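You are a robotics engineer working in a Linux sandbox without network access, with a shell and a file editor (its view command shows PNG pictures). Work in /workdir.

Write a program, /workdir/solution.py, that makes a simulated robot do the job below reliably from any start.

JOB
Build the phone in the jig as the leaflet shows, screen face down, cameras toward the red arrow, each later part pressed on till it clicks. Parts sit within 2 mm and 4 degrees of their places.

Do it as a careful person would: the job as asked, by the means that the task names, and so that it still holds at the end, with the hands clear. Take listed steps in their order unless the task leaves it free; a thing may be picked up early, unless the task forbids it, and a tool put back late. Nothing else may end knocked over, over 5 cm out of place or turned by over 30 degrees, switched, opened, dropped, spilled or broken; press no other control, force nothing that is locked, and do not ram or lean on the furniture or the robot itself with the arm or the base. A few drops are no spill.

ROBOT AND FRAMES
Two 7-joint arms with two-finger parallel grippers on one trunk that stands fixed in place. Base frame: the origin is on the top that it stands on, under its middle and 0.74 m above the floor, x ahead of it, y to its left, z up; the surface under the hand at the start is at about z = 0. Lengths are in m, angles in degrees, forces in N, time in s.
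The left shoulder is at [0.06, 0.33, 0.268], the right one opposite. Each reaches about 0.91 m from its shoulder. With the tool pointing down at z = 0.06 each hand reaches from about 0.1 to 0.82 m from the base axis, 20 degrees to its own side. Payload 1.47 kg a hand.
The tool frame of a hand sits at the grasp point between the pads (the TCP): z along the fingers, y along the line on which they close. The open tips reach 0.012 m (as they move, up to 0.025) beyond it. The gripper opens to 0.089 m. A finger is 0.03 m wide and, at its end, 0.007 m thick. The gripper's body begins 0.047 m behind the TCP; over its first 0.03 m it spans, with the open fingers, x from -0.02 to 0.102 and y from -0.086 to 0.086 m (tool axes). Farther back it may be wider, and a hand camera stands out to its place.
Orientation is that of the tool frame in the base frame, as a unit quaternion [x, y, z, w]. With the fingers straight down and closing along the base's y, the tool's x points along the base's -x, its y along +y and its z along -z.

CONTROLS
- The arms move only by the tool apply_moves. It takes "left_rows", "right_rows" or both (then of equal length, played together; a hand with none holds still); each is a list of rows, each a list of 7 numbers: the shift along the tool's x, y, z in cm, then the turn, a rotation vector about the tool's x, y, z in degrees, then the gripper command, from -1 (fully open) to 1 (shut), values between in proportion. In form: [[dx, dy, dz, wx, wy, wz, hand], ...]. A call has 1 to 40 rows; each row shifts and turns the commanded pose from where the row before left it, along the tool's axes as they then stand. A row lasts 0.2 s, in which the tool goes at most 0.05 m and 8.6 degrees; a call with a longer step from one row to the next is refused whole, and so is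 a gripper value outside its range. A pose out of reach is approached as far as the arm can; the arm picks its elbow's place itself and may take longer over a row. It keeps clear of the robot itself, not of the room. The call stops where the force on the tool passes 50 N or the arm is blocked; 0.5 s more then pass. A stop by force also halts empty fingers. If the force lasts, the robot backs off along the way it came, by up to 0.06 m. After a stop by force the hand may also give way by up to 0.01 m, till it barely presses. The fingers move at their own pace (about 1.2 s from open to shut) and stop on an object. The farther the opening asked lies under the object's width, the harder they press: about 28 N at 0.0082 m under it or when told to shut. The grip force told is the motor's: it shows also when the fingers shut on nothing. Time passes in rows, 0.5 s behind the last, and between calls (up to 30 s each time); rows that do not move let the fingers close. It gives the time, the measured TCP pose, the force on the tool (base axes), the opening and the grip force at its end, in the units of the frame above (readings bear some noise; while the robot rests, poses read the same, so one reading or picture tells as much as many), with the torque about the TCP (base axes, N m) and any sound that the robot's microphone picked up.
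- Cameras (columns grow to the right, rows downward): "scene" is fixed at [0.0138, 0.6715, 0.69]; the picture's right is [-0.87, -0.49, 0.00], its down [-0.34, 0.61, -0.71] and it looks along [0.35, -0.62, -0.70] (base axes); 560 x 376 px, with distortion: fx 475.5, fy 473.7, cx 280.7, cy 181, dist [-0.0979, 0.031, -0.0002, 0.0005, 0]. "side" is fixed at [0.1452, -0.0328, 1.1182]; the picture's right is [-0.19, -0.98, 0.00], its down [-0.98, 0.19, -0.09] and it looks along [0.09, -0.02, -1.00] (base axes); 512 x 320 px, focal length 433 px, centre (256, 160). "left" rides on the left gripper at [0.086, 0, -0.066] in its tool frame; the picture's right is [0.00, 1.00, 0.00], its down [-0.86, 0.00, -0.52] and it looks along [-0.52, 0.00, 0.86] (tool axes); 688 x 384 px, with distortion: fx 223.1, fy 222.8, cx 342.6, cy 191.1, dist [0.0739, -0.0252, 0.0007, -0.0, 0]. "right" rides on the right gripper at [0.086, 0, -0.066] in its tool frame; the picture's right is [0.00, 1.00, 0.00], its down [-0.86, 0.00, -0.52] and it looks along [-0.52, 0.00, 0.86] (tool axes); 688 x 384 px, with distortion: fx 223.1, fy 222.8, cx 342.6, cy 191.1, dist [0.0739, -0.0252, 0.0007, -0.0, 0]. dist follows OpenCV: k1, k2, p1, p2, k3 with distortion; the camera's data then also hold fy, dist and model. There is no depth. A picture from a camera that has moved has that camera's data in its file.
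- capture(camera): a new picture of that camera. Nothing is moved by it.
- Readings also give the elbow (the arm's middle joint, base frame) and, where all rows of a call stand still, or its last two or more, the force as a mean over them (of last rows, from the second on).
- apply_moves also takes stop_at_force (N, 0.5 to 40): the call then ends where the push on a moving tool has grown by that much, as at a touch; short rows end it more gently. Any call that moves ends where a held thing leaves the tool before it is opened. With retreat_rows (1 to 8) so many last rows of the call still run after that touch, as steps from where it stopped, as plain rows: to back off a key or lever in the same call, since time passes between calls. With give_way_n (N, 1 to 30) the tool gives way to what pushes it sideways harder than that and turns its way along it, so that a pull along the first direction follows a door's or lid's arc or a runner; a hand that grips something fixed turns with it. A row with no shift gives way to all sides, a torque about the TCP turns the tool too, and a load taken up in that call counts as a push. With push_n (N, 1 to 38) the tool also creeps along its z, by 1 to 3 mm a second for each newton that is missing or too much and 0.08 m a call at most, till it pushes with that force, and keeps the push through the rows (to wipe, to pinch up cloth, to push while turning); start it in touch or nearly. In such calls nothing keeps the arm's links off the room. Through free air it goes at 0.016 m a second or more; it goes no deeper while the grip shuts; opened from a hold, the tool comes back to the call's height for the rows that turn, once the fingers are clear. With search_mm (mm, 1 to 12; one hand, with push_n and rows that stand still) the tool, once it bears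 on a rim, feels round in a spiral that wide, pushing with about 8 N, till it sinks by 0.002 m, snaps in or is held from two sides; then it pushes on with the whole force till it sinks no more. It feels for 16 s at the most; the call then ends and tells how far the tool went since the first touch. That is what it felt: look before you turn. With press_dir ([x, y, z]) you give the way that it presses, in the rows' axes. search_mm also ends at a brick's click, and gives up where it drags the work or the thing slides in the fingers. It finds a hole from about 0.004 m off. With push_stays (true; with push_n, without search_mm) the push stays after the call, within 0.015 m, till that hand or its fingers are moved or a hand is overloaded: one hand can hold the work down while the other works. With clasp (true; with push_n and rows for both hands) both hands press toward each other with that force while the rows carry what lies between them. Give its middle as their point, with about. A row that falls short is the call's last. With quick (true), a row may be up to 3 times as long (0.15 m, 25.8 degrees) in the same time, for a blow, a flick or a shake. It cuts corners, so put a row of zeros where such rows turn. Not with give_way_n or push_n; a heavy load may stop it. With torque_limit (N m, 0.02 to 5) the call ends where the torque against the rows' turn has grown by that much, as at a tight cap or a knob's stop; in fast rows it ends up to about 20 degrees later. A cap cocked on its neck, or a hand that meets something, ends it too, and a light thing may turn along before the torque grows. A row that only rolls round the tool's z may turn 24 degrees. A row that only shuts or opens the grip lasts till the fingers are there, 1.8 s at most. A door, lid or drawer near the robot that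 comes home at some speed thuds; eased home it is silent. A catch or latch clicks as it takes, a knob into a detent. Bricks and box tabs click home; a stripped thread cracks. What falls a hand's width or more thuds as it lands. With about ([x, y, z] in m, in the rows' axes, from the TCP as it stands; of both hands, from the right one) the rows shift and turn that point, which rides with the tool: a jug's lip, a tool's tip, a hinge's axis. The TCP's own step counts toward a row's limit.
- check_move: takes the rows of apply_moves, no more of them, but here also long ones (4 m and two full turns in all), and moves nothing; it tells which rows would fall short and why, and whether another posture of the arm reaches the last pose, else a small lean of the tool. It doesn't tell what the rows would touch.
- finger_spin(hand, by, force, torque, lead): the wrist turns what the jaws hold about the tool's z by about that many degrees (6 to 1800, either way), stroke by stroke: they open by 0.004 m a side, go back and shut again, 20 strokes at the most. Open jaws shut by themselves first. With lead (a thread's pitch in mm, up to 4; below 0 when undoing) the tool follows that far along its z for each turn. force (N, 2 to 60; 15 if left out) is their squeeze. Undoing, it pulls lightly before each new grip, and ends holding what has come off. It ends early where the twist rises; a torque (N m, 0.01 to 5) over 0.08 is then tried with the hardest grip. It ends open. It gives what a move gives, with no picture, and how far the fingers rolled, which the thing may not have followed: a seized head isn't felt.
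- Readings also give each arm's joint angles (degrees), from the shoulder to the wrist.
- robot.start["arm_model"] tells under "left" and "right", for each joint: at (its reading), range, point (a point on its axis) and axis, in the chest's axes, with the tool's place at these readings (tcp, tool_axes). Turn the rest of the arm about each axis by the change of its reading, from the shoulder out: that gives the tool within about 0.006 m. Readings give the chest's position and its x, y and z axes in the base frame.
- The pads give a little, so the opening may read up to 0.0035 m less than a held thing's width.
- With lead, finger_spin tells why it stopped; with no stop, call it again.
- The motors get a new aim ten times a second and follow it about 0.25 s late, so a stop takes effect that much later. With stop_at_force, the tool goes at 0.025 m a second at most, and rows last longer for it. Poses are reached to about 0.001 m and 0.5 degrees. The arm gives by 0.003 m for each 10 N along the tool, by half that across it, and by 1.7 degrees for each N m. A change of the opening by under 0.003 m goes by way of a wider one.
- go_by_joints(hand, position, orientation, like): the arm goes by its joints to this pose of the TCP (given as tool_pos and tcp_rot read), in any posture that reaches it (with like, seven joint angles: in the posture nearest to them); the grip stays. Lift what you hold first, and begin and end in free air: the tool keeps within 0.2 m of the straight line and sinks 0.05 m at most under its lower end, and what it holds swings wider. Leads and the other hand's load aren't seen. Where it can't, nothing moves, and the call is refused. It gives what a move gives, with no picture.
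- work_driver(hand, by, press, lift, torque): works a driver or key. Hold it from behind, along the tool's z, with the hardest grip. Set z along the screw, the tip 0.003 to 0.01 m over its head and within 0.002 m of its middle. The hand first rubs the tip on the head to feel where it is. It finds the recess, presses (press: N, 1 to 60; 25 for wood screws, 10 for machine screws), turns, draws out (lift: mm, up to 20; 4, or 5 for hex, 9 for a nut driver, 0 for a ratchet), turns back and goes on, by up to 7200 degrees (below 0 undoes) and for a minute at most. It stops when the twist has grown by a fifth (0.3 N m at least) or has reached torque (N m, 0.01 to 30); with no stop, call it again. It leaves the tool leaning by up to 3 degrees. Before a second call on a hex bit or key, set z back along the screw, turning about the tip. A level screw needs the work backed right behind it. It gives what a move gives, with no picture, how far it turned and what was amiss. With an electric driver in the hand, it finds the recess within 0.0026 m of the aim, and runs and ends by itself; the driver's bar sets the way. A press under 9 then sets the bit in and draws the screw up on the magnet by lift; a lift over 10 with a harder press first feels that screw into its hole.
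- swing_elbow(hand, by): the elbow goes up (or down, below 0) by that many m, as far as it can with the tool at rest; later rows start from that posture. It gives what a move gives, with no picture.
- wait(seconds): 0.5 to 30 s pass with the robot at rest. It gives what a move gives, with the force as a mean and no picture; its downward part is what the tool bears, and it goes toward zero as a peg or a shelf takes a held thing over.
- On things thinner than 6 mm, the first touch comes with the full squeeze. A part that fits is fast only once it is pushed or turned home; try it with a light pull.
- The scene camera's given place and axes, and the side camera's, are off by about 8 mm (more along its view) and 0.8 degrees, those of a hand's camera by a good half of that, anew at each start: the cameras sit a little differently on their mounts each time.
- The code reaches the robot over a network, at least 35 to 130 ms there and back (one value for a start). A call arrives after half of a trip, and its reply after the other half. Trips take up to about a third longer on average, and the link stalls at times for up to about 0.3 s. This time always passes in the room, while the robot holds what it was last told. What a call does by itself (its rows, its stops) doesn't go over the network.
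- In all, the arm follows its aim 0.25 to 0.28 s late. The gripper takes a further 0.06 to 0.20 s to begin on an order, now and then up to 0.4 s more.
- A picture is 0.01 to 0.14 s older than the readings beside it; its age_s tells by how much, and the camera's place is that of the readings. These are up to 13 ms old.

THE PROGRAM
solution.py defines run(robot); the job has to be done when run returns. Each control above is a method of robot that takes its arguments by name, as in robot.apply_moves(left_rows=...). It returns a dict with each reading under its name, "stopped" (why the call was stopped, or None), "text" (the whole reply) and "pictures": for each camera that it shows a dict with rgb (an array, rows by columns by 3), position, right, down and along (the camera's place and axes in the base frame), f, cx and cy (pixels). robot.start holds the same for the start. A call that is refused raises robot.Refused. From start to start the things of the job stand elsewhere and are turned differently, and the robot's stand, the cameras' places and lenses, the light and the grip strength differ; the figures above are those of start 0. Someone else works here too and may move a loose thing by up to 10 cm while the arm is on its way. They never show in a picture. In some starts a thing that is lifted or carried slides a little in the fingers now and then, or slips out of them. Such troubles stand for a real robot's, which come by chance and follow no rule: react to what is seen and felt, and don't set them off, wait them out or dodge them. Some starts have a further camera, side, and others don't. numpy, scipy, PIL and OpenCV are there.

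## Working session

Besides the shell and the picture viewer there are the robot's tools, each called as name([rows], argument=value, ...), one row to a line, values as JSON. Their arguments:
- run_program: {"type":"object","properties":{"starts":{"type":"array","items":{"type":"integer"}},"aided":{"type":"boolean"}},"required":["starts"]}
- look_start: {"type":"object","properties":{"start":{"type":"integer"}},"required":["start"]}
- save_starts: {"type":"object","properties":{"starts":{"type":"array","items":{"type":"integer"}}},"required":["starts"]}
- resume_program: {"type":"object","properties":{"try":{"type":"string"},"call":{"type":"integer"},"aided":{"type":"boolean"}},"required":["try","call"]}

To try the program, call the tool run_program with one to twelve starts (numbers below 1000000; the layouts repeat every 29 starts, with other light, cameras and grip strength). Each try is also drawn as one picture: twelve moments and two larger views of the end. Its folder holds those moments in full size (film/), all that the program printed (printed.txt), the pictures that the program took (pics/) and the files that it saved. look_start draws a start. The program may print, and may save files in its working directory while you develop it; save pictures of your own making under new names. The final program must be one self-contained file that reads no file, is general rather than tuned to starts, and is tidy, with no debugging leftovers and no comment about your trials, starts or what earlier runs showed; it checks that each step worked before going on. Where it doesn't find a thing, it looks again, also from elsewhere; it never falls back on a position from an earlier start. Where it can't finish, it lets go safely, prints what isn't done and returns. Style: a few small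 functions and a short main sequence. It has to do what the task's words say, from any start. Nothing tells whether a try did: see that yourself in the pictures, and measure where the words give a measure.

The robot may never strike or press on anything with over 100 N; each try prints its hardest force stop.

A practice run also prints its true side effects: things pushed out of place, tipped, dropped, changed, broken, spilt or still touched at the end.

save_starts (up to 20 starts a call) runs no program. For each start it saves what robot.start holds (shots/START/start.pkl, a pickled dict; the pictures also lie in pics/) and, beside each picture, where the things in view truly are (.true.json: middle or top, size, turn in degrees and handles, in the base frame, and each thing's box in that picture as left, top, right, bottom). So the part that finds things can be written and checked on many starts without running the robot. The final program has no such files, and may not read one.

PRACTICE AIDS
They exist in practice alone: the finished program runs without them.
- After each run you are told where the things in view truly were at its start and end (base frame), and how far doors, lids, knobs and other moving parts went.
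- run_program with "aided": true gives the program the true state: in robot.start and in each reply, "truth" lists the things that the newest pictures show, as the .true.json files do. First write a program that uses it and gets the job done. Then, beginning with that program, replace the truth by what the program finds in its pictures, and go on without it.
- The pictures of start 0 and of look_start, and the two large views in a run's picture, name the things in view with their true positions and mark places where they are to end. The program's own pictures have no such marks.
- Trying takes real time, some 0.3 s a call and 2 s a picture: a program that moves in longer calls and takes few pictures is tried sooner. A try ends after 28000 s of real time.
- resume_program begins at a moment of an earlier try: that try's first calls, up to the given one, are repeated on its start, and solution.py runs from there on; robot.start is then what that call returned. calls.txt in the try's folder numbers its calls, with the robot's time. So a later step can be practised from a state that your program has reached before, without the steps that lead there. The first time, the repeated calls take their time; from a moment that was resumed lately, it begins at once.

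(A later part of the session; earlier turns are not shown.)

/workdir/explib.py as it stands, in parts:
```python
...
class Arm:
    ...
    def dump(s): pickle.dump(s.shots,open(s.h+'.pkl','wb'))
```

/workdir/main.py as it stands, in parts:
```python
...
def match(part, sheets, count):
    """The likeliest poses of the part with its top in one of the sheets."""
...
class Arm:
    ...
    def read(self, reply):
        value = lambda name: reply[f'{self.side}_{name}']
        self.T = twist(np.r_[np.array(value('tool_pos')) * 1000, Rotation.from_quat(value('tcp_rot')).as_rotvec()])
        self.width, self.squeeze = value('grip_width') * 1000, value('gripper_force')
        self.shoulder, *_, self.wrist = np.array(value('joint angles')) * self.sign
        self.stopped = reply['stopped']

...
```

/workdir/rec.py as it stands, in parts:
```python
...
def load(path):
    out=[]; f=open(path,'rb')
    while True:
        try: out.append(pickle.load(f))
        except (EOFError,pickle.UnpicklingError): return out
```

run_program(starts=[29,30,31,32,35,36,41,43,47,53,55], aided=true)

```text
start 29: the program did not end by itself; ended at 9143 s after 17145 calls; force stops 13, the hardest at 178 N; side effects: pressed on the robot itself with the arm or base; picture: runs/027_start29/film.png
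truly, at the start (base frame, m): touch screen middle [0.237, -0.226, 0.014], turned -87.0 degrees; phone chassis middle [0.327, -0.222, 0.015], turned -87.0 degrees; headphone socket middle [0.233, 0.307, 0.016], turned -93.0 degrees; earpiece middle [0.229, -0.119, 0.002], turned 47.0 degrees; selfie camera middle [0.26, 0.175, 0.008], turned 123.0 degrees; port board middle [0.282, 0.188, 0.015], turned -93.0 degrees; loudspeaker middle [0.163, 0.158, 0.002], turned -59.0 degrees; vibration motor middle [0.387, -0.089, 0.002], turned -126.0 degrees; mainboard middle [0.242, -0.343, 0.015], turned -87.0 degrees; wide camera middle [0.19, 0.314, 0.002], turned 151.0 degrees; zoom camera middle [0.468, 0.3, 0.002], turned -47.0 degrees; chip shield middle [0.338, 0.185, 0.015], turned -93.0 degrees; card reader middle [0.4, 0.297, 0.015], turned -93.0 degrees; pouch battery middle [0.332, -0.339, 0.016], turned -87.0 degrees; board cover middle [0.296, -0.467, 0.004], turned -166.0 degrees; speaker cover middle [0.329, 0.018, 0.006], turned -79.0 degrees
truly, at the end (base frame, m): touch screen middle [0.263, -0.02, 0.015], turned -90.0 degrees; phone chassis middle [0.263, -0.02, 0.018], turned -91.0 degrees; earpiece middle [0.264, 0.034, 0.022], turned -141.0 degrees; port board middle [0.263, -0.068, 0.02], turned -92.0 degrees; loudspeaker middle [0.28, -0.068, 0.02], turned -91.0 degrees; mainboard middle [0.313, 0.012, 0.011], turned -102.0 degrees; wide camera middle [0.33, 0.016, 0.008], turned 78.0 degrees; zoom camera middle [0.358, 0.464, 0.009], turned 180.0 degrees; chip shield middle [0.319, 0.023, 0.013], turned 78.0 degrees; card reader middle [0.246, 0.014, 0.02], turned 60.0 degrees; pouch battery middle [0.263, -0.032, 0.022], turned -91.0 degrees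; board cover middle [0.296, -0.467, 0.004], turned -166.0 degrees; speaker cover middle [0.263, -0.067, 0.021], turned -90.0 degrees; back shell middle [0.471, -0.415, 0.009], turned -53.0 degrees; camera bezel middle [0.397, 0.239, 0.015], turned -93.0 degrees; leaflet middle [0.588, 0.68, 0.133], turned -90.0 degrees
GAVE UP the zoom camera could not be handled
GAVE UP a latch came open as the chip shield went in

start 30: the program ran to its end; ended at 8467 s after 6489 calls; force stops 0; side effects: none; picture: runs/027_start30/film.png
truly, at the start (base frame, m): touch screen middle [0.22, -0.165, 0.014], turned -115.0 degrees; phone chassis middle [0.301, -0.203, 0.015], turned -115.0 degrees; headphone socket middle [0.296, 0.341, 0.016], turned -96.0 degrees; earpiece middle [0.435, 0.037, 0.002], turned 160.0 degrees; selfie camera middle [0.44, 0.113, 0.002], turned -88.0 degrees; port board middle [0.339, 0.219, 0.015], turned -96.0 degrees; loudspeaker middle [0.249, 0.339, 0.002], turned 58.0 degrees; vibration motor middle [0.117, 0.124, 0.002], turned -5.0 degrees; mainboard middle [0.17, -0.271, 0.015], turned -115.0 degrees; wide camera middle [0.377, 0.002, 0.007], turned 135.0 degrees; zoom camera middle [0.187, 0.122, 0.002], turned 104.0 degrees; chip shield middle [0.394, 0.213, 0.015], turned -96.0 degrees; card reader middle [0.463, 0.323, 0.015], turned -96.0 degrees; pouch battery middle [0.252, -0.309, 0.016], turned -115.0 degrees; board cover middle [0.591, -0.25, 0.004], turned -147.0 degrees; speaker cover middle [0.261, -0.023, 0.006], turned -23.0 degrees
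truly, at the end (base frame, m): touch screen middle [0.32, 0.164, 0.011], turned -105.0 degrees; phone chassis middle [0.377, 0.049, 0.008], turned -93.0 degrees; headphone socket middle [0.396, 0.101, 0.006], turned -92.0 degrees; earpiece middle [0.38, 0.102, 0.008], turned 89.0 degrees; selfie camera middle [0.363, 0.103, 0.012], turned -91.0 degrees; port board middle [0.375, 0.0, 0.012], turned -91.0 degrees; loudspeaker middle [0.392, 0.0, 0.009], turned 88.0 degrees; mainboard middle [0.378, 0.078, 0.009], turned -94.0 degrees; wide camera middle [0.412, 0.084, 0.002], turned -86.0 degrees; zoom camera middle [0.393, 0.069, 0.009], turned -4.0 degrees; chip shield middle [0.38, 0.058, 0.012], turned 81.0 degrees; card reader middle [0.446, 0.321, 0.012], turned -108.0 degrees; pouch battery middle [0.21, 0.035, 0.003], turned -90.0 degrees; board cover middle [0.316, 0.069, 0.018], turned 90.0 degrees; speaker cover middle [0.312, -0.01, 0.017], turned 88.0 degrees; back shell middle [0.313, 0.03, 0.021], turned -90.0 degrees
GAVE UP a latch came open as the wide camera went in
GAVE UP the card reader could not be handled
GAVE UP the pouch battery could not be handled
GAVE UP the speaker cover could not be handled
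GAVE UP the board cover could not be handled
GAVE UP the back shell could not be handled
{'apply_moves': (2513, 5984), 'go_by_joints': (171, 201), 'check_move': (2936, 5289), 'capture': (866, 1202)} cpu 1467 robot time 8466.8
MB 271

start 31: the program ran to its end; ended at 2132 s after 1242 calls; force stops 0; side effects: none; picture: runs/027_start31/film.png
truly, at the start (base frame, m): touch screen middle [0.182, 0.08, 0.014], turned -104.0 degrees; phone chassis middle [0.269, 0.057, 0.015], turned -104.0 degrees; headphone socket middle [0.159, 0.435, 0.016], turned -70.0 degrees; earpiece middle [0.199, 0.29, 0.002], turned -74.0 degrees; selfie camera middle [0.312, 0.475, 0.008], turned -123.0 degrees; port board middle [0.251, 0.345, 0.015], turned -70.0 degrees; loudspeaker middle [0.481, 0.494, 0.002], turned -27.0 degrees; vibration motor middle [0.316, 0.427, 0.008], turned 11.0 degrees; mainboard middle [0.153, -0.034, 0.015], turned -104.0 degrees; wide camera middle [0.118, 0.456, 0.005], turned 84.0 degrees; zoom camera middle [0.416, 0.566, 0.002], turned -122.0 degrees; chip shield middle [0.304, 0.365, 0.015], turned -70.0 degrees; card reader middle [0.317, 0.493, 0.015], turned -70.0 degrees; pouch battery middle [0.24, -0.056, 0.016], turned -104.0 degrees; board cover middle [0.31, -0.124, 0.007], turned 17.0 degrees; speaker cover middle [0.371, 0.489, 0.006], turned 54.0 degrees
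truly, at the end (base frame, m): touch screen middle [0.313, 0.23, 0.015], turned -90.0 degrees; phone chassis middle [0.313, 0.23, 0.018], turned -90.0 degrees; loudspeaker middle [0.33, 0.182, 0.02], turned 90.0 degrees; mainboard middle [0.313, 0.26, 0.02], turned -90.0 degrees; wide camera middle [0.328, 0.267, 0.023], turned 89.0 degrees; chip shield middle [0.311, 0.26, 0.023], turned -90.0 degrees; card reader middle [0.296, 0.26, 0.023], turned 91.0 degrees; pouch battery middle [0.313, 0.218, 0.021], turned -90.0 degrees; board cover middle [0.313, 0.266, 0.022], turned -90.0 degrees; speaker cover middle [0.313, 0.183, 0.021], turned -90.0 degrees; back shell middle [0.313, 0.23, 0.022], turned -90.0 degrees; camera bezel middle [0.328, 0.26, 0.03], turned 90.0 degrees; battery cover middle [0.313, 0.93, 0.029], turned -90.0 degrees; small parts board middle [0.266, 0.413, 0.007], turned -70.0 degrees
GAVE UP a latch came open as the chip shield went in
{'check_move': (294, 251), 'apply_moves': (787, 1783), 'go_by_joints': (31, 46), 'capture': (130, 220)} cpu 267 robot time 2131.8
MB 285

start 32: the program ran to its end; ended at 1549 s after 990 calls; force stops 0; side effects: none; picture: runs/027_start32/film.png
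truly, at the start (base frame, m): touch screen middle [0.204, -0.249, 0.014], turned -70.0 degrees; phone chassis middle [0.289, -0.218, 0.015], turned -70.0 degrees; headphone socket middle [0.258, 0.275, 0.016], turned -77.0 degrees; earpiece middle [0.325, 0.176, 0.012], turned -38.0 degrees; selfie camera middle [0.35, 0.19, 0.008], turned -96.0 degrees; port board middle [0.34, 0.176, 0.015], turned -77.0 degrees; loudspeaker middle [0.364, 0.394, 0.002], turned 154.0 degrees; vibration motor middle [0.472, 0.278, 0.008], turned 72.0 degrees; mainboard middle [0.244, -0.359, 0.015], turned -70.0 degrees; wide camera middle [0.216, 0.052, 0.002], turned -116.0 degrees; zoom camera middle [0.562, 0.352, 0.002], turned 60.0 degrees; chip shield middle [0.394, 0.189, 0.015], turned -77.0 degrees; card reader middle [0.422, 0.314, 0.015], turned -77.0 degrees; pouch battery middle [0.329, -0.328, 0.016], turned -70.0 degrees; board cover middle [0.374, -0.199, 0.01], turned 19.0 degrees; speaker cover middle [0.251, 0.18, 0.006], turned 51.0 degrees
truly, at the end (base frame, m): touch screen middle [0.313, 0.03, 0.015], turned -90.0 degrees; phone chassis middle [0.313, 0.03, 0.018], turned -90.0 degrees; port board middle [0.313, -0.019, 0.02], turned -90.0 degrees; loudspeaker middle [0.33, -0.018, 0.02], turned 90.0 degrees; mainboard middle [0.313, 0.059, 0.02], turned -89.0 degrees; chip shield middle [0.312, 0.059, 0.022], turned -90.0 degrees; card reader middle [0.297, 0.059, 0.022], turned -89.0 degrees; pouch battery middle [0.313, 0.017, 0.021], turned -90.0 degrees; board cover middle [0.313, 0.066, 0.022], turned -90.0 degrees; speaker cover middle [0.313, -0.018, 0.021], turned -90.0 degrees; back shell middle [0.313, 0.03, 0.022], turned -90.0 degrees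; camera bezel middle [0.328, 0.059, 0.029], turned 90.0 degrees; battery cover middle [0.313, 0.73, 0.029], turned -90.0 degrees; cracked display middle [0.283, 0.92, 0.014], turned -90.0 degrees; scrap tray middle [0.418, 0.945, 0.012], turned -90.0 degrees
{'check_move': (207, 189), 'apply_moves': (631, 1247), 'capture': (130, 212), 'go_by_joints': (22, 34)} cpu 279 robot time 1548.5
MB 280

start 35: the program ran to its end; ended at 4518 s after 2767 calls; force stops 0; side effects: none; picture: runs/027_start35/film.png
truly, at the start (base frame, m): touch screen middle [0.178, -0.227, 0.014], turned -70.0 degrees; phone chassis middle [0.263, -0.196, 0.015], turned -70.0 degrees; headphone socket middle [0.287, 0.313, 0.016], turned -86.0 degrees; earpiece middle [0.314, 0.125, 0.004], turned 164.0 degrees; selfie camera middle [0.239, 0.118, 0.002], turned -124.0 degrees; port board middle [0.352, 0.202, 0.015], turned -86.0 degrees; loudspeaker middle [0.271, 0.037, 0.012], turned -66.0 degrees; vibration motor middle [0.319, 0.02, 0.016], turned -118.0 degrees; mainboard middle [0.218, -0.337, 0.015], turned -70.0 degrees; wide camera middle [0.44, 0.125, 0.002], turned 19.0 degrees; zoom camera middle [0.152, 0.006, 0.002], turned -19.0 degrees; chip shield middle [0.408, 0.206, 0.015], turned -86.0 degrees; card reader middle [0.455, 0.326, 0.015], turned -86.0 degrees; pouch battery middle [0.302, -0.306, 0.016], turned -70.0 degrees; board cover middle [0.439, -0.29, 0.007], turned -96.0 degrees; speaker cover middle [0.199, 0.167, 0.003], turned 116.0 degrees
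truly, at the end (base frame, m): touch screen middle [0.313, 0.03, 0.015], turned -90.0 degrees; phone chassis middle [0.313, 0.03, 0.018], turned -91.0 degrees; port board middle [0.313, -0.018, 0.02], turned -90.0 degrees; mainboard middle [0.313, 0.06, 0.02], turned -90.0 degrees; chip shield middle [0.312, 0.06, 0.022], turned -91.0 degrees; pouch battery middle [0.313, 0.018, 0.021], turned -90.0 degrees; board cover middle [0.314, 0.066, 0.022], turned -90.0 degrees; speaker cover middle [0.313, -0.017, 0.021], turned 90.0 degrees; back shell middle [0.313, 0.03, 0.022], turned -90.0 degrees; camera bezel middle [0.333, 0.133, 0.018], turned -109.0 degrees; battery cover middle [0.313, 0.73, 0.029], turned -90.0 degrees; front shell middle [0.313, 0.73, 0.024], turned -90.0 degrees; cracked display middle [0.283, 0.92, 0.014], turned -90.0 degrees; scrap tray middle [0.418, 0.945, 0.012], turned -90.0 degrees
GAVE UP a latch came open as the chip shield went in
GAVE UP the camera bezel could not be handled
{'apply_moves': (1314, 3001), 'go_by_joints': (94, 124), 'check_move': (752, 587), 'capture': (607, 900)} cpu 775 robot time 4518.2
MB 270

start 36: the program ran to its end; ended at 2644 s after 1618 calls; force stops 0; side effects: none; picture: runs/027_start36/film.png
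truly, at the start (base frame, m): touch screen middle [0.259, -0.183, 0.014], turned -74.0 degrees; phone chassis middle [0.345, -0.158, 0.015], turned -74.0 degrees; headphone socket middle [0.27, 0.36, 0.016], turned -110.0 degrees; earpiece middle [0.308, 0.012, 0.016], turned -71.0 degrees; selfie camera middle [0.476, 0.246, 0.002], turned -31.0 degrees; port board middle [0.282, 0.231, 0.015], turned -110.0 degrees; loudspeaker middle [0.407, 0.043, 0.002], turned 98.0 degrees; vibration motor middle [0.597, 0.294, 0.002], turned -86.0 degrees; mainboard middle [0.292, -0.295, 0.015], turned -74.0 degrees; wide camera middle [0.426, 0.083, 0.002], turned -105.0 degrees; zoom camera middle [0.473, 0.069, 0.002], turned -81.0 degrees; chip shield middle [0.335, 0.212, 0.015], turned -110.0 degrees; card reader middle [0.428, 0.301, 0.015], turned -110.0 degrees; pouch battery middle [0.378, -0.27, 0.016], turned -74.0 degrees; board cover middle [0.514, -0.282, 0.007], turned 61.0 degrees; speaker cover middle [0.18, 0.022, 0.003], turned -104.0 degrees
truly, at the end (base frame, m): touch screen middle [0.313, 0.03, 0.015], turned -90.0 degrees; phone chassis middle [0.313, 0.03, 0.018], turned -90.0 degrees; selfie camera middle [0.36, 0.479, 0.007], turned 180.0 degrees; port board middle [0.313, -0.018, 0.02], turned -90.0 degrees; mainboard middle [0.313, 0.06, 0.02], turned -90.0 degrees; chip shield middle [0.311, 0.059, 0.022], turned -90.0 degrees; pouch battery middle [0.313, 0.018, 0.021], turned -90.0 degrees; board cover middle [0.313, 0.066, 0.022], turned -90.0 degrees; speaker cover middle [0.313, -0.018, 0.021], turned -90.0 degrees; back shell middle [0.313, 0.03, 0.022], turned -90.0 degrees; camera bezel middle [0.328, 0.06, 0.029], turned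 85.0 degrees; battery cover middle [0.313, 0.73, 0.029], turned -90.0 degrees; cracked display middle [0.283, 0.92, 0.014], turned -90.0 degrees; scrap tray middle [0.418, 0.945, 0.012], turned -90.0 degrees
GAVE UP the selfie camera could not be handled
GAVE UP a latch came open as the chip shield went in
{'apply_moves': (994, 1987), 'go_by_joints': (41, 70), 'check_move': (354, 260), 'capture': (229, 368)} cpu 352 robot time 2644.1
MB 284

start 41: the program ran to its end; ended at 5803 s after 3003 calls; force stops 1, the hardest at 55 N; side effects: none; picture: runs/027_start41/film.png
truly, at the start (base frame, m): touch screen middle [0.283, -0.065, 0.014], turned -92.0 degrees; phone chassis middle [0.373, -0.068, 0.015], turned -92.0 degrees; headphone socket middle [0.301, 0.364, 0.016], turned -87.0 degrees; earpiece middle [0.128, 0.243, 0.002], turned 71.0 degrees; selfie camera middle [0.311, 0.033, 0.002], turned -151.0 degrees; port board middle [0.362, 0.251, 0.015], turned -87.0 degrees; loudspeaker middle [0.234, 0.38, 0.002], turned -139.0 degrees; vibration motor middle [0.198, 0.219, 0.002], turned -134.0 degrees; mainboard middle [0.28, -0.182, 0.015], turned -92.0 degrees; wide camera middle [0.397, 0.167, 0.002], turned 120.0 degrees; zoom camera middle [0.54, 0.445, 0.002], turned 48.0 degrees; chip shield middle [0.417, 0.253, 0.015], turned -87.0 degrees; card reader middle [0.468, 0.372, 0.015], turned -87.0 degrees; pouch battery middle [0.37, -0.184, 0.016], turned -92.0 degrees; board cover middle [0.078, -0.201, 0.004], turned -153.0 degrees; speaker cover middle [0.347, 0.457, 0.003], turned -26.0 degrees
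truly, at the end (base frame, m): touch screen middle [0.229, 0.104, 0.005], turned -115.0 degrees; phone chassis middle [0.226, 0.109, 0.007], turned -123.0 degrees; headphone socket middle [0.268, 0.145, 0.013], turned -122.0 degrees; earpiece middle [0.254, 0.154, 0.011], turned 57.0 degrees; selfie camera middle [0.24, 0.163, 0.011], turned 147.0 degrees; port board middle [0.199, 0.069, 0.008], turned -123.0 degrees; loudspeaker middle [0.369, 0.105, 0.007], turned -115.0 degrees; vibration motor middle [0.192, 0.094, 0.007], turned 132.0 degrees; mainboard middle [0.309, 0.144, 0.016], turned -66.0 degrees; wide camera middle [0.32, 0.157, 0.019], turned 25.0 degrees; chip shield middle [0.316, 0.153, 0.023], turned -77.0 degrees; card reader middle [0.308, 0.146, 0.018], turned 115.0 degrees; pouch battery middle [0.321, 0.103, 0.017], turned -74.0 degrees; board cover middle [0.314, 0.138, 0.021], turned -85.0 degrees; speaker cover middle [0.316, 0.077, 0.017], turned 91.0 degrees; back shell middle [0.315, 0.13, 0.024], turned -88.0 degrees
GAVE UP a latch came open as the vibration motor went in
GAVE UP the loudspeaker could not be handled
GAVE UP a latch came open as the mainboard went in
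GAVE UP the zoom camera could not be handled
GAVE UP a latch came open as the card reader went in
GAVE UP the pouch battery could not be handled
GAVE UP the speaker cover could not be handled
GAVE UP a latch came open as the board cover went in
{'check_move': (563, 504), 'apply_moves': (2041, 4819), 'capture': (352, 528), 'go_by_joints': (47, 74)} cpu 738 robot time 5802.7
MB 282

start 43: the program ran to its end; ended at 1459 s after 1214 calls; force stops 0; side effects: none; picture: runs/027_start43/film.png
truly, at the start (base frame, m): touch screen middle [0.244, -0.161, 0.014], turned -64.0 degrees; phone chassis middle [0.325, -0.122, 0.015], turned -64.0 degrees; headphone socket middle [0.265, 0.407, 0.016], turned -90.0 degrees; earpiece middle [0.056, 0.41, 0.002], turned -156.0 degrees; port board middle [0.32, 0.291, 0.015], turned -90.0 degrees; loudspeaker middle [0.498, 0.363, 0.007], turned 88.0 degrees; vibration motor middle [0.202, 0.198, 0.002], turned 4.0 degrees; mainboard middle [0.296, -0.266, 0.015], turned -64.0 degrees; wide camera middle [0.302, 0.466, 0.002], turned 114.0 degrees; zoom camera middle [0.45, 0.238, 0.002], turned -64.0 degrees; chip shield middle [0.376, 0.291, 0.015], turned -90.0 degrees; card reader middle [0.433, 0.406, 0.015], turned -90.0 degrees; pouch battery middle [0.377, -0.227, 0.016], turned -64.0 degrees; board cover middle [0.468, -0.221, 0.007], turned 40.0 degrees; speaker cover middle [0.372, 0.42, 0.01], turned -100.0 degrees; back shell middle [0.447, 0.16, 0.006], turned 169.0 degrees
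truly, at the end (base frame, m): touch screen middle [0.313, 0.13, 0.015], turned -90.0 degrees; phone chassis middle [0.313, 0.13, 0.018], turned -91.0 degrees; earpiece middle [0.056, 0.41, 0.002], turned -156.0 degrees; port board middle [0.312, 0.082, 0.02], turned -90.0 degrees; mainboard middle [0.313, 0.16, 0.02], turned -91.0 degrees; wide camera middle [0.328, 0.167, 0.023], turned -90.0 degrees; chip shield middle [0.312, 0.16, 0.022], turned 90.0 degrees; card reader middle [0.297, 0.16, 0.022], turned 90.0 degrees; pouch battery middle [0.313, 0.118, 0.021], turned -90.0 degrees; board cover middle [0.313, 0.166, 0.022], turned -90.0 degrees; speaker cover middle [0.312, 0.083, 0.021], turned 91.0 degrees; back shell middle [0.313, 0.13, 0.022], turned -90.0 degrees; camera bezel middle [0.328, 0.16, 0.029], turned 90.0 degrees; battery cover middle [0.313, 0.83, 0.029], turned -90.0 degrees
GAVE UP the earpiece could not be handled
{'check_move': (560, 808), 'apply_moves': (490, 1031), 'go_by_joints': (32, 47), 'capture': (132, 214)} cpu 285 robot time 1458.7
MB 276

start 47: the program ran to its end; ended at 1485 s after 898 calls; force stops 0; side effects: none; picture: runs/027_start47/film.png
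truly, at the start (base frame, m): touch screen middle [0.251, -0.128, 0.014], turned -93.0 degrees; phone chassis middle [0.341, -0.133, 0.015], turned -93.0 degrees; headphone socket middle [0.306, 0.309, 0.016], turned -98.0 degrees; earpiece middle [0.524, 0.318, 0.004], turned -66.0 degrees; selfie camera middle [0.496, 0.371, 0.002], turned 138.0 degrees; port board middle [0.346, 0.186, 0.015], turned -98.0 degrees; loudspeaker middle [0.43, 0.328, 0.002], turned -175.0 degrees; vibration motor middle [0.191, 0.269, 0.002], turned -90.0 degrees; mainboard middle [0.245, -0.245, 0.015], turned -93.0 degrees; wide camera middle [0.422, 0.082, 0.002], turned 138.0 degrees; zoom camera middle [0.462, 0.27, 0.008], turned 133.0 degrees; chip shield middle [0.401, 0.179, 0.015], turned -98.0 degrees; card reader middle [0.473, 0.286, 0.015], turned -97.0 degrees; pouch battery middle [0.335, -0.25, 0.016], turned -93.0 degrees; board cover middle [0.184, -0.34, 0.004], turned 143.0 degrees; speaker cover middle [0.487, 0.063, 0.003], turned 139.0 degrees
truly, at the end (base frame, m): touch screen middle [0.313, 0.03, 0.015], turned -90.0 degrees; phone chassis middle [0.313, 0.03, 0.018], turned -90.0 degrees; port board middle [0.313, -0.019, 0.02], turned -90.0 degrees; loudspeaker middle [0.33, -0.018, 0.02], turned -90.0 degrees; mainboard middle [0.313, 0.059, 0.02], turned -90.0 degrees; chip shield middle [0.312, 0.059, 0.022], turned 90.0 degrees; card reader middle [0.297, 0.059, 0.022], turned 90.0 degrees; pouch battery middle [0.313, 0.017, 0.021], turned -90.0 degrees; board cover middle [0.313, 0.066, 0.022], turned -90.0 degrees; speaker cover middle [0.313, -0.018, 0.021], turned 90.0 degrees; back shell middle [0.313, 0.03, 0.022], turned -90.0 degrees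; camera bezel middle [0.328, 0.059, 0.029], turned 90.0 degrees; battery cover middle [0.313, 0.73, 0.029], turned -90.0 degrees; scrap tray middle [0.418, 0.945, 0.012], turned -90.0 degrees
GAVE UP the earpiece could not be handled
{'check_move': (194, 180), 'apply_moves': (543, 1091), 'capture': (143, 233), 'go_by_joints': (18, 48)} cpu 289 robot time 1484.8
MB 277

start 53: the program ran to its end; ended at 1971 s after 1293 calls; force stops 0; side effects: none; picture: runs/027_start53/film.png
truly, at the start (base frame, m): touch screen middle [0.213, -0.07, 0.014], turned -102.0 degrees; phone chassis middle [0.301, -0.09, 0.015], turned -102.0 degrees; headphone socket middle [0.298, 0.472, 0.016], turned -97.0 degrees; earpiece middle [0.217, 0.096, 0.002], turned 68.0 degrees; selfie camera middle [0.334, 0.154, 0.016], turned 10.0 degrees; port board middle [0.34, 0.351, 0.015], turned -97.0 degrees; loudspeaker middle [0.497, 0.359, 0.008], turned -39.0 degrees; vibration motor middle [0.43, 0.398, 0.008], turned 108.0 degrees; mainboard middle [0.188, -0.185, 0.015], turned -102.0 degrees; wide camera middle [0.343, 0.305, 0.002], turned -96.0 degrees; zoom camera middle [0.442, 0.149, 0.002], turned 148.0 degrees; chip shield middle [0.396, 0.344, 0.015], turned -97.0 degrees; card reader middle [0.465, 0.453, 0.015], turned -97.0 degrees; pouch battery middle [0.276, -0.204, 0.016], turned -102.0 degrees; board cover middle [0.59, -0.145, 0.004], turned -34.0 degrees; speaker cover middle [0.114, 0.401, 0.003], turned -103.0 degrees
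truly, at the end (base frame, m): touch screen middle [0.313, 0.13, 0.015], turned -90.0 degrees; phone chassis middle [0.313, 0.13, 0.018], turned -90.0 degrees; mainboard middle [0.313, 0.16, 0.02], turned -90.0 degrees; zoom camera middle [0.328, 0.151, 0.023], turned -178.0 degrees; chip shield middle [0.311, 0.16, 0.022], turned 90.0 degrees; pouch battery middle [0.313, 0.117, 0.021], turned -90.0 degrees; board cover middle [0.313, 0.166, 0.022], turned -90.0 degrees; speaker cover middle [0.313, 0.083, 0.021], turned 90.0 degrees; back shell middle [0.313, 0.13, 0.022], turned -90.0 degrees; camera bezel middle [0.328, 0.16, 0.029], turned 90.0 degrees
{'check_move': (340, 357), 'apply_moves': (778, 1597), 'go_by_joints': (30, 48), 'capture': (145, 228)} cpu 292 robot time 1971.3
MB 277

start 55: the program ran to its end; ended at 8159 s after 4842 calls; force stops 0; side effects: none; picture: runs/027_start55/film.png
truly, at the start (base frame, m): touch screen middle [0.29, -0.168, 0.014], turned -88.0 degrees; phone chassis middle [0.38, -0.164, 0.015], turned -88.0 degrees; headphone socket middle [0.242, 0.278, 0.016], turned -85.0 degrees; earpiece middle [0.502, 0.094, 0.002], turned 105.0 degrees; selfie camera middle [0.425, 0.176, 0.008], turned 80.0 degrees; port board middle [0.307, 0.167, 0.015], turned -85.0 degrees; loudspeaker middle [0.557, 0.264, 0.002], turned 101.0 degrees; vibration motor middle [0.217, 0.329, 0.005], turned 119.0 degrees; mainboard middle [0.295, -0.284, 0.015], turned -88.0 degrees; wide camera middle [0.418, 0.051, 0.002], turned 101.0 degrees; zoom camera middle [0.435, 0.092, 0.002], turned -139.0 degrees; chip shield middle [0.363, 0.171, 0.015], turned -85.0 degrees; card reader middle [0.409, 0.291, 0.015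], turned -85.0 degrees; pouch battery middle [0.385, -0.281, 0.016], turned -88.0 degrees; board cover middle [0.156, -0.204, 0.004], turned -69.0 degrees; speaker cover middle [0.157, 0.335, 0.003], turned 89.0 degrees
truly, at the end (base frame, m): touch screen middle [0.313, 0.03, 0.015], turned -90.0 degrees; phone chassis middle [0.313, 0.03, 0.018], turned -90.0 degrees; port board middle [0.313, -0.018, 0.02], turned -89.0 degrees; mainboard middle [0.313, 0.06, 0.02], turned -90.0 degrees; wide camera middle [0.328, 0.067, 0.023], turned -179.0 degrees; chip shield middle [0.311, 0.06, 0.023], turned 78.0 degrees; card reader middle [0.297, 0.06, 0.022], turned 90.0 degrees; pouch battery middle [0.313, 0.018, 0.021], turned -90.0 degrees; board cover middle [0.11, -0.285, 0.004], turned -70.0 degrees; speaker cover middle [0.157, 0.335, 0.003], turned 89.0 degrees; back shell middle [0.313, 0.03, 0.022], turned -90.0 degrees; camera bezel middle [0.328, 0.06, 0.029], turned 90.0 degrees; battery cover middle [0.313, 0.73, 0.029], turned -90.0 degrees
GAVE UP the vibration motor could not be handled
GAVE UP a latch came open as the chip shield went in
GAVE UP the speaker cover could not be handled
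GAVE UP the board cover could not be handled
{'apply_moves': (1861, 4823), 'go_by_joints': (185, 241), 'check_move': (1726, 1914), 'capture': (1070, 1527)} cpu 1992 robot time 8159.2
MB 296
```

```bash
cd /workdir; for s in 29 30 31 32 35 36 41 43 47 53 55; do echo == $s $(wc -l < runs/027_start$s/log.txt); grep -E 'TROUBLE|GAVE' runs/027_start$s/log.txt | cut -d' ' -f2- | uniq -c | head -12 | cut -c1-90; done
```

```text
== 29 600
      1 TROUBLE the fingers met something
      7 TROUBLE the zoom camera was not found
      1 GAVE UP the zoom camera could not be handled
      1 GAVE UP a latch came open as the chip shield went in
      1 TROUBLE the board cover was not found
== 30 979
      3 TROUBLE the grip missed
      1 GAVE UP a latch came open as the wide camera went in
      1 TROUBLE the grip missed
      1 TROUBLE the card reader was not found
      7 TROUBLE the grip missed
      1 GAVE UP the card reader could not be handled
      1 GAVE UP the pouch battery could not be handled
      1 TROUBLE the grip missed
      1 GAVE UP the speaker cover could not be handled
      4 TROUBLE the board cover was not found
      1 GAVE UP the board cover could not be handled
      3 TROUBLE the grip missed
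== 31 241
      2 TROUBLE the hand did not get to the part
      1 TROUBLE the fingers met something
      1 TROUBLE the grip missed
      1 TROUBLE the hand did not get to the part
      1 GAVE UP a latch came open as the chip shield went in
      1 TROUBLE the hand did not get to the part
== 32 188
      1 TROUBLE the hand did not get to the part
      2 TROUBLE the grip missed
== 35 523
      1 TROUBLE the grip missed
      1 TROUBLE the part was lost on the way
      2 TROUBLE the hand did not get to the part
      1 TROUBLE the part was lost on the way
      1 GAVE UP a latch came open as the chip shield went in
      2 TROUBLE the part was lost on the way
      8 TROUBLE the camera bezel was not found
      1 GAVE UP the camera bezel could not be handled
== 36 352
      1 TROUBLE the hand did not get to the part
      7 TROUBLE the fingers met something
      1 GAVE UP the selfie camera could not be handled
      1 TROUBLE the hand did not get to the part
      1 TROUBLE the part is no longer there
      1 TROUBLE the hand did not get to the part
      2 TROUBLE the grip missed
      1 TROUBLE the part was lost on the way
      1 TROUBLE the grip missed
      1 TROUBLE the part was lost on the way
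      1 TROUBLE the hand did not get to the part
      1 GAVE UP a latch came open as the chip shield went in
== 41 713
      3 TROUBLE the part was lost on the way
      1 GAVE UP a latch came open as the vibration motor went in
      4 TROUBLE the fingers met something
      1 GAVE UP the loudspeaker could not be handled
      1 GAVE UP a latch came open as the mainboard went in
      1 TROUBLE the grip missed
      1 GAVE UP the zoom camera could not be handled
      1 GAVE UP a latch came open as the card reader went in
      1 TROUBLE the grip missed
      1 TROUBLE the hand did not get to the part
      6 TROUBLE the fingers met something
      1 GAVE UP the pouch battery could not be handled
== 43 196
      9 TROUBLE no grip was found for the earpiece
      1 GAVE UP the earpiece could not be handled
== 47 203
      4 TROUBLE the fingers met something
      1 GAVE UP the earpiece could not be handled
== 53 238
      4 TROUBLE the hand did not get to the part
      1 TROUBLE no grip was found for the speaker cover
      2 TROUBLE the hand did not get to the part
== 55 786
      9 TROUBLE the vibration motor was not found
      1 GAVE UP the vibration motor could not be handled
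      1 TROUBLE the hand did not get to the part
      1 GAVE UP a latch came open as the chip shield went in
      2 TROUBLE the hand did not get to the part
      7 TROUBLE no grip was found for the speaker cover
      1 GAVE UP the speaker cover could not be handled
      1 TROUBLE the part is no longer there
      8 TROUBLE the board cover was not found
      1 GAVE UP the board cover could not be handled
```

```bash
cd /workdir && for s in 29 31 35 36 55 32 43 47 53; do echo == $s; awk '/plan chip shield/{p=1} p{print; n++} /== built|GAVE/{if(p) exit}' runs/027_start$s/log.txt | grep -v -E 'straight|before grip|^[0-9/]* press [35] ' | head -$([ $s = 31 -o $s = 55 ] && echo 22 || echo 8) | cut -c1-150; done
```

```text
== 29
2943/574 plan chip shield left 3.58 lean 18 0 0 headings 176.91 0.22 True 0
2962/575 gripped [-0.7 -0.1 0.2] 26.90 11.90
2966/576 in hand 0.72 [-0.2 -0.2 -0.0] [-0.9 -0.5 0.2] 26.90 T[261   9  36] y90.0 t1 z[34 38]
2968/576 touch [0.2 -0.2 0.9] 0
2969/576 search [0.2 -0.0 -0.3] 0 stopped in row 3 (left hand): it sank and bears again, or is held from two sides; the commanded pose is now the meas
2976/576 press mainboard [-0.0 0.1 0.1] 2
2985/576 press chip shield [-1.4 -1.0 0.1] 2
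2993/576 press phone chassis [-0.9 -0.5 0.1] 2
== 31
825/106 plan chip shield left 5.43 lean 18 0 0 headings -160.04 179.98 True 0
833/107 gripped [-0.5 0.5 0.3] 26.70 13.40
837/108 in hand 0.66 [0.4 0.7 0.1] [1.4 0.0 -0.0] 26.70 T[312 259  37] y-90.0 t0 z[35 38]
840/108 touch [0.6 -0.4 -0.5] -1
847/108 press mainboard [-0.6 -0.3 0.0] 1
856/108 press chip shield [-0.4 -0.9 0.0] 2
864/108 press phone chassis [0.2 0.5 0.0] 1
873/108 regripped mainboard [-0.3 0.1 0.5] 48.10 1
874/108 search [1.8 -2.3 0.3] 2 None
883/108 regripped chip shield [-0.2 1.5 1.8] 22.10 2
884/108 search [-1.8 -0.6 1.6] 2 stopped in row 3 (left hand): it sank and bears again, or is held from two sides; the commanded pose is now the measu
897/108 regripped phone chassis [-0.1 -1.2 1.5] 53.60 2
898/108 search [-0.4 -0.8 1.3] 2 stopped in row 3 (left hand): it sank and bears again, or is held from two sides; the commanded pose is now the measu
905/108 press mainboard [0.1 -0.2 -0.2] 2
915/108 press chip shield [0.9 0.2 0.0] 2
924/108 press phone chassis [0.5 2.0 0.0] 2
935/108 regripped mainboard [-0.5 -0.5 -0.2] 47.90 2
936/108 search [-0.2 -0.5 -0.1] 1 stopped in row 3 (left hand): it sank and bears again, or is held from two sides; the commanded pose is now the meas
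945/108 regripped chip shield [0.2 -1.1 2.1] 22.60 1
946/108 search [2.8 -3.1 1.4] 2 None
962/108 regripped phone chassis [0.1 0.0 0.9] 54.60 2
963/108 search [-2.1 -2.2 1.2] 3 stopped in row 3 (left hand): it sank and bears again, or is held from two sides; the commanded pose is now the measu
== 35
812/125 plan chip shield left 4.64 lean 18 0 0 headings 4.37 -0.09 True 0
820/126 gripped [0.4 0.2 -0.2] 27.00 9.50
824/127 in hand 0.74 [-0.0 -0.3 0.1] [0.4 -0.1 -0.4] 27.00 T[311  61  36] y-90.0 t0 z[34 38]
827/127 touch [0.2 0.0 0.4] -1
833/127 press mainboard [0.1 -0.7 -0.0] 2
843/127 press chip shield [0.4 -0.2 -0.1] 2
853/127 press phone chassis [0.6 -0.3 -0.1] 2
865/127 regripped mainboard [0.2 -0.1 0.6] 48.10 2
== 36
1189/200 plan chip shield left 4.40 lean 18 0 0 headings 159.70 0.12 True 0
1201/201 gripped [-0.4 0.8 0.4] 26.50 10.10
1204/201 carry False 21.70 0.10 stopped in row 1 (left hand): the held thing left the tool; the commanded pose is now the measured one
1204/201 TROUBLE the part was lost on the way
1214/203 examined chip shield 2 0.75 [331.1 209.6 14.5] 124.04 0.00 T[331 209  15] y-56.0 t180 z[13 16]
1215/203 plan chip shield left 2.62 lean 18 0 0 headings -145.96 0.12 True 0
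1218/203 TROUBLE the hand did not get to the part
1225/205 examined chip shield 2 0.65 [331.0 209.8 14.6] 123.92 0.00 T[331 209  15] y-56.0 t180 z[13 16]
== 55
2479/635 plan chip shield left 4.11 lean 18 0 0 headings -175.22 0.00 True 0
2488/636 gripped [-0.1 0.4 -0.3] 26.70 15.60
2492/637 in hand 0.68 [0.1 -0.2 0.1] [-0.1 -0.0 -0.4] 26.70 T[311  62  37] y90.0 t0 z[35 38]
2497/637 touch [0.1 0.6 0.3] -1
2504/637 press mainboard [0.1 0.2 0.0] 1
2513/637 press chip shield [-0.0 -0.6 0.0] 1
2521/637 press phone chassis [-0.2 0.1 0.1] 1
2535/637 regripped mainboard [0.6 1.1 0.8] 47.50 1
2536/637 search [0.7 1.2 0.8] 1 stopped in row 3 (left hand): it sank and bears again, or is held from two sides; the commanded pose is now the measur
2550/637 regripped chip shield [0.4 -0.6 1.9] 21.20 1
2551/637 search [-1.5 -0.4 1.5] 2 stopped in row 3 (left hand): it sank and bears again, or is held from two sides; the commanded pose is now the meas
2561/637 regripped phone chassis [0.2 0.1 1.0] 54.40 2
2562/637 search [-0.4 0.6 1.2] 2 stopped in row 3 (left hand): it sank and bears again, or is held from two sides; the commanded pose is now the measu
2568/637 press mainboard [0.2 -0.1 0.4] 2
2578/637 press chip shield [0.2 -0.2 -0.1] 2
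2586/637 press phone chassis [-0.5 -0.8 0.1] 2
2598/637 regripped mainboard [0.1 -0.6 0.9] 47.60 2
2599/637 search [0.6 -0.7 0.9] 1 stopped in row 3 (left hand): it sank and bears again, or is held from two sides; the commanded pose is now the measu
2616/637 regripped chip shield [-0.1 -0.1 2.2] 22.60 1
2617/637 search [-0.4 -0.5 1.8] 2 stopped in row 3 (left hand): it sank and bears again, or is held from two sides; the commanded pose is now the meas
2627/637 regripped phone chassis [0.2 -0.3 1.8] 51.40 2
2628/637 search [1.1 -0.3 2.9] 2 stopped in row 3 (left hand): the held thing left the tool; the commanded pose is now the measured one
== 32
737/108 plan chip shield left 4.22 lean 18 0 0 headings 13.57 -0.15 True 0
747/109 gripped [0.1 -0.2 -0.1] 26.70 10.90
751/110 in hand 0.69 [-0.3 0.5 0.2] [0.2 0.1 -0.1] 26.70 T[311  60  36] y-90.0 t1 z[34 38]
761/110 touch [0.4 -0.6 0.4] -1
763/110 == built chip shield cpu 239 t 1194.00
== 43
999/110 plan chip shield left 4.26 lean 18 0 0 headings 179.60 -0.10 True 0
1011/111 gripped [0.0 0.2 0.4] 26.10 10.30
1015/112 in hand 0.71 [-0.2 0.1 0.1] [0.1 -0.6 0.7] 26.10 T[311 159  37] y90.0 t2 z[35 39]
1025/112 touch [-0.4 0.7 0.8] -1
1027/112 == built chip shield cpu 252 t 1141.20
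== 47
695/121 plan chip shield left 5.01 lean 18 0 0 headings 172.14 -0.11 True 0
707/122 gripped [-0.2 0.2 -0.3] 26.90 12.30
711/123 in hand 0.74 [0.4 0.4 -0.0] [-0.7 0.6 -0.6] 26.90 T[311  60  37] y90.0 t2 z[35 39]
720/123 touch [-0.3 -0.1 0.3] -1
722/123 == built chip shield cpu 254 t 1157.70
== 53
717/108 plan chip shield left 4.36 lean 18 0 0 headings 173.51 -0.03 True 0
734/109 gripped [0.5 0.3 -0.4] 26.70 13.20
738/110 in hand 0.75 [0.1 0.1 0.2] [0.3 -0.1 -0.3] 26.70 T[308 161  36] y90.0 t1 z[35 38]
743/110 touch [0.0 0.4 0.3] -1
751/110 press mainboard [-0.7 -0.3 0.1] 1
760/110 press chip shield [-0.4 -1.2 0.1] 1
769/110 press phone chassis [-0.2 -0.5 0.0] 1
781/110 regripped mainboard [0.0 -0.3 -0.0] 48.00 1
```

```bash
cd /workdir && export OMP_NUM_THREADS=1 OPENBLAS_NUM_THREADS=1; cat > t34.py <<'E'
import rec,glob,re,numpy as np,pickle,collections
# compact copies of the records, without pictures
for run in sorted(glob.glob('runs/027_*')):
    f=open(run+'/rec.pkl','rb'); out=[]
    while len(out)<4000:
        try: n,k,r=pickle.load(f)
        except Exception: break
        r={a:b for a,b in r.items() if a not in('pictures','arm_model')}; r['text']='\n'.join(l for l in r['text'].split('\n') if not re.match(r'(time|left_|right_|chest|left joints|right joints)',l)); out.append((n,k,r))
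    pickle.dump(out,open(run+'/lite.pkl','wb'))
E
python t34.py; cat > t35.py <<'E'
import pickle,glob,re,sys,collections
for run in sorted(glob.glob(sys.argv[1])):
    R=pickle.load(open(run+'/lite.pkl','rb')); L=open(run+'/log.txt').read().split('\n')
    marks=[(int(l.split('/')[0]),l) for l in L if re.match(r'\d+/\d+ plan ',l)]
    stop=min([int(l.split('/')[0]) for l in L if 'GAVE UP a latch' in l]+[9999]); out=[]; cur=None
    for i,(n,k,r) in enumerate(R[:stop]):
        h=re.findall('^heard: (.*)',r['text'],re.M)
        if h:
            part=[l for c,l in marks if c<=i][-1].split()[2]
            kind='rel' if 'give_way_n' in k else 'srch' if 'search_mm' in k else 'push' if 'push_n' in k else 'touch' if 'stop_at_force' in k else 'mv'
            if part!=cur: out.append('\n   '+part); cur=part
            out.append('%d:%s=%s'%(i,kind,h[0].replace(', ','+')))
    print(run[9:],' '.join(o for o in ' '.join(out).split('\n') if 'pop' in o or not re.fullmatch(r'\s*\w+ \d+:\w+=snap\s*',o)))
E
python t35.py 'runs/027*'
```

```text
start29     wide 2779:srch=snap+pop+pop 2780:rel=snap 2795:push=pop+snap 2816:srch=snap     chip 2969:srch=snap+pop 2970:rel=pop 3007:srch=snap 3018:srch=pop 3027:mv=pop 3028:srch=snap 3071:srch=snap 3083:srch=pop
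start30     zoom 538:touch=snap+pop 545:touch=snap     wide 771:rel=pop 772:mv=snap 780:touch=pop 859:push=pop
start31     card 809:touch=snap 810:rel=pop 815:touch=snap     chip 840:touch=snap 841:rel=pop 850:srch=pop 864:touch=snap 874:srch=pop 884:srch=pop+snap 936:srch=snap 946:srch=pop 963:srch=pop
start32     zoom 650:srch=snap+pop 656:touch=snap     wide 689:touch=snap+pop 690:srch=snap 
start35     chip 827:touch=snap 828:rel=pop+pop 866:srch=snap
start36     wide 1146:srch=snap+pop 1147:rel=snap     chip 1252:mv=pop 1289:srch=pop 1317:mv=snap
start41     vibration 526:srch=pop 527:rel=snap
start43     selfie 243:touch=snap+pop 252:push=snap     wide 959:srch=snap+pop 960:rel=snap 
start47 
start53     port 413:srch=snap+pop 420:touch=snap     chip 743:touch=snap 744:rel=pop 793:mv=snap 
start55     zoom 2406:touch=snap 2407:rel=pop 2413:touch=snap     chip 2497:touch=snap 2499:mv=pop 2551:srch=pop 2599:srch=snap 2617:srch=pop
```

```bash
cd /workdir && cat > t36.py <<'E'
import glob,re,sys,collections
S=collections.defaultdict(list)
for run in sorted(glob.glob(sys.argv[1])):
    for l in open(run+'/log.txt'):
        w=l.split()
        if 'GAVE UP a latch' in l and run[-2:] in ('30','41','29'): break
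        if len(w)<3 or not re.match(r'\d+/',w[0]): continue
        if w[1]=='plan': part=w[2]+w[3][:3]
        if w[1]=='touch': cur=[ '%s%s'%(w[4].strip(']'),'*' if w[5]=='-1' else '')]; S[part].append(cur)
        if w[1]=='search' and len(cur)==1 and '*' not in cur[0]: cur.append('>%s%s'%(w[4].strip(']'),'*' if w[5]=='-1' else '!'))
for k,v in S.items(): print(k,' '.join(''.join(c) for c in v))
E
python t36.py 'runs/027*'; python - <<'E'
import pickle,glob,re,numpy as np
n=0
for run in sorted(glob.glob('/workdir/runs/027*')):
    R=pickle.load(open(run+'/lite.pkl','rb'))
    for l in open(run+'/log.txt'):
        if 'did not get to' in l and n<16:
            i=int(l.split('/')[0]); n+=1
            if i<len(R): print(run[-2:],i,[(R[k][0][:5],R[k][2]['text'][:135]) for k in range(i-1,i+1)])
E
```

```text
touchscr 0.6* 1.4* 0.4* -0.2* 1.3* 2.8* 2.6* 3.7* 1.9* 0.8* 0.5* 0.5*
phonecha 1.3>0.5* 0.9>0.6! 1.0>0.6* 0.7>-0.1* 1.2>1.2! 1.3>0.9! 1.0* 0.6* 1.0>0.2* 1.2* 1.2>0.8!
selfiecam 0.4* 0.6* 0.5>-0.5* 2.3* 0.5* 1.4* 1.7>0.7! 1.5* 0.7>-0.2* 0.9>0.3*
earpiecerig 1.0* 1.6>0.5*
headphonesoc 0.1* 1.2>0.1* 0.4>-0.5* 0.8* 0.5* 0.8* 1.0* 1.2* 0.8* 0.6>-0.3* 0.4*
portboa -0.1* 1.5>0.0* 0.6* 0.4* 0.1* 1.0>-0.7* 1.0* 0.2* -0.4* 1.1>-0.6! 0.9>-0.0*
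vibrationmot 0.9* 0.2* 0.1>0.3* -0.5>-0.9! 0.1* 0.2* 1.2>-0.1! 0.1* 0.3* 0.3>-0.1*
loudspeakerlef -0.1* 1.4>0.1* 1.2* 1.3* 1.2* 1.9>0.8* 1.2* 1.4>0.4* 2.1>0.5* 0.9*
mainboardrig 1.2* 0.4* 0.1* 0.4* 0.4* 0.9* 1.2>0.2*
widecam 0.4>-1.2! 0.2>-0.6! -0.3* 0.4>-0.3* -0.2* 1.1>0.1! 0.7>-0.6! 0.9* 0.4* 0.4>-0.9*
cardrea 0.5* 0.2* 1.4* 0.9* 0.9>0.1* 0.7* 0.8* 0.3* 0.1*
chipshi 0.9>-0.3! -0.5* 0.4* 0.4* 0.3>0.0! 0.8* 0.3* 0.3* 0.3*
earpiecelef 1.0* 0.1* 1.8* 0.9>-0.6* 0.4* 1.2* 0.1*
mainboardlef 0.4* 0.8>-0.3! -0.0*
zoomcam 1.1>0.5! 1.7>0.9* 2.1>1.2! 0.5* 1.0>-0.3* 1.0* 0.6* 0.6* 0.4*
pouchbat -0.4* 1.3>0.4* 0.6>-0.2* 1.0>-0.5* 1.8>0.3* 0.9* 4.3>3.6* 1.3>-0.0*
speakercov 0.5* -0.0* 0.9>-0.1* 0.0* 0.3* 1.4>0.3* 2.0>0.7*
boardcov 0.8* 0.1* 3.2>-0.5* 1.0* 2.1* 0.5* 0.9*
backshe 2.2>1.4* 1.1* 1.6>0.7* 6.5>0.5* 1.6>-0.0* 2.9>1.7* 1.3>-0.3* 1.1>0.2*
camerabez 1.0>0.3* -0.2>-0.6* -0.0>-0.0! -0.2* 0.9* 0.4>0.0! 0.8>-0.1*
31 262 [('apply', ''), ('apply', '')]
31 281 [('apply', ''), ('apply', '')]
31 622 [('apply', ''), ('apply', '')]
31 1016 [('apply', ''), ('apply', '')]
32 206 [('apply', ''), ('apply', '')]
35 269 [('apply', ''), ('apply', '')]
35 287 [('apply', ''), ('apply', '')]
36 224 [('apply', ''), ('apply', '')]
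36 746 [('apply', ''), ('apply', '')]
36 851 [('apply', ''), ('apply', '')]
36 1218 [('apply', ''), ('apply', '')]
36 1497 [('apply', ''), ('apply', '')]
41 1885 [('apply', 'stops so far: 1, the hardest at 55 N'), ('apply', 'stops so far: 1, the hardest at 55 N')]
53 275 [('apply', ''), ('apply', '')]
53 811 [('apply', ''), ('apply', '')]
53 822 [('apply', ''), ('apply', '')]
```

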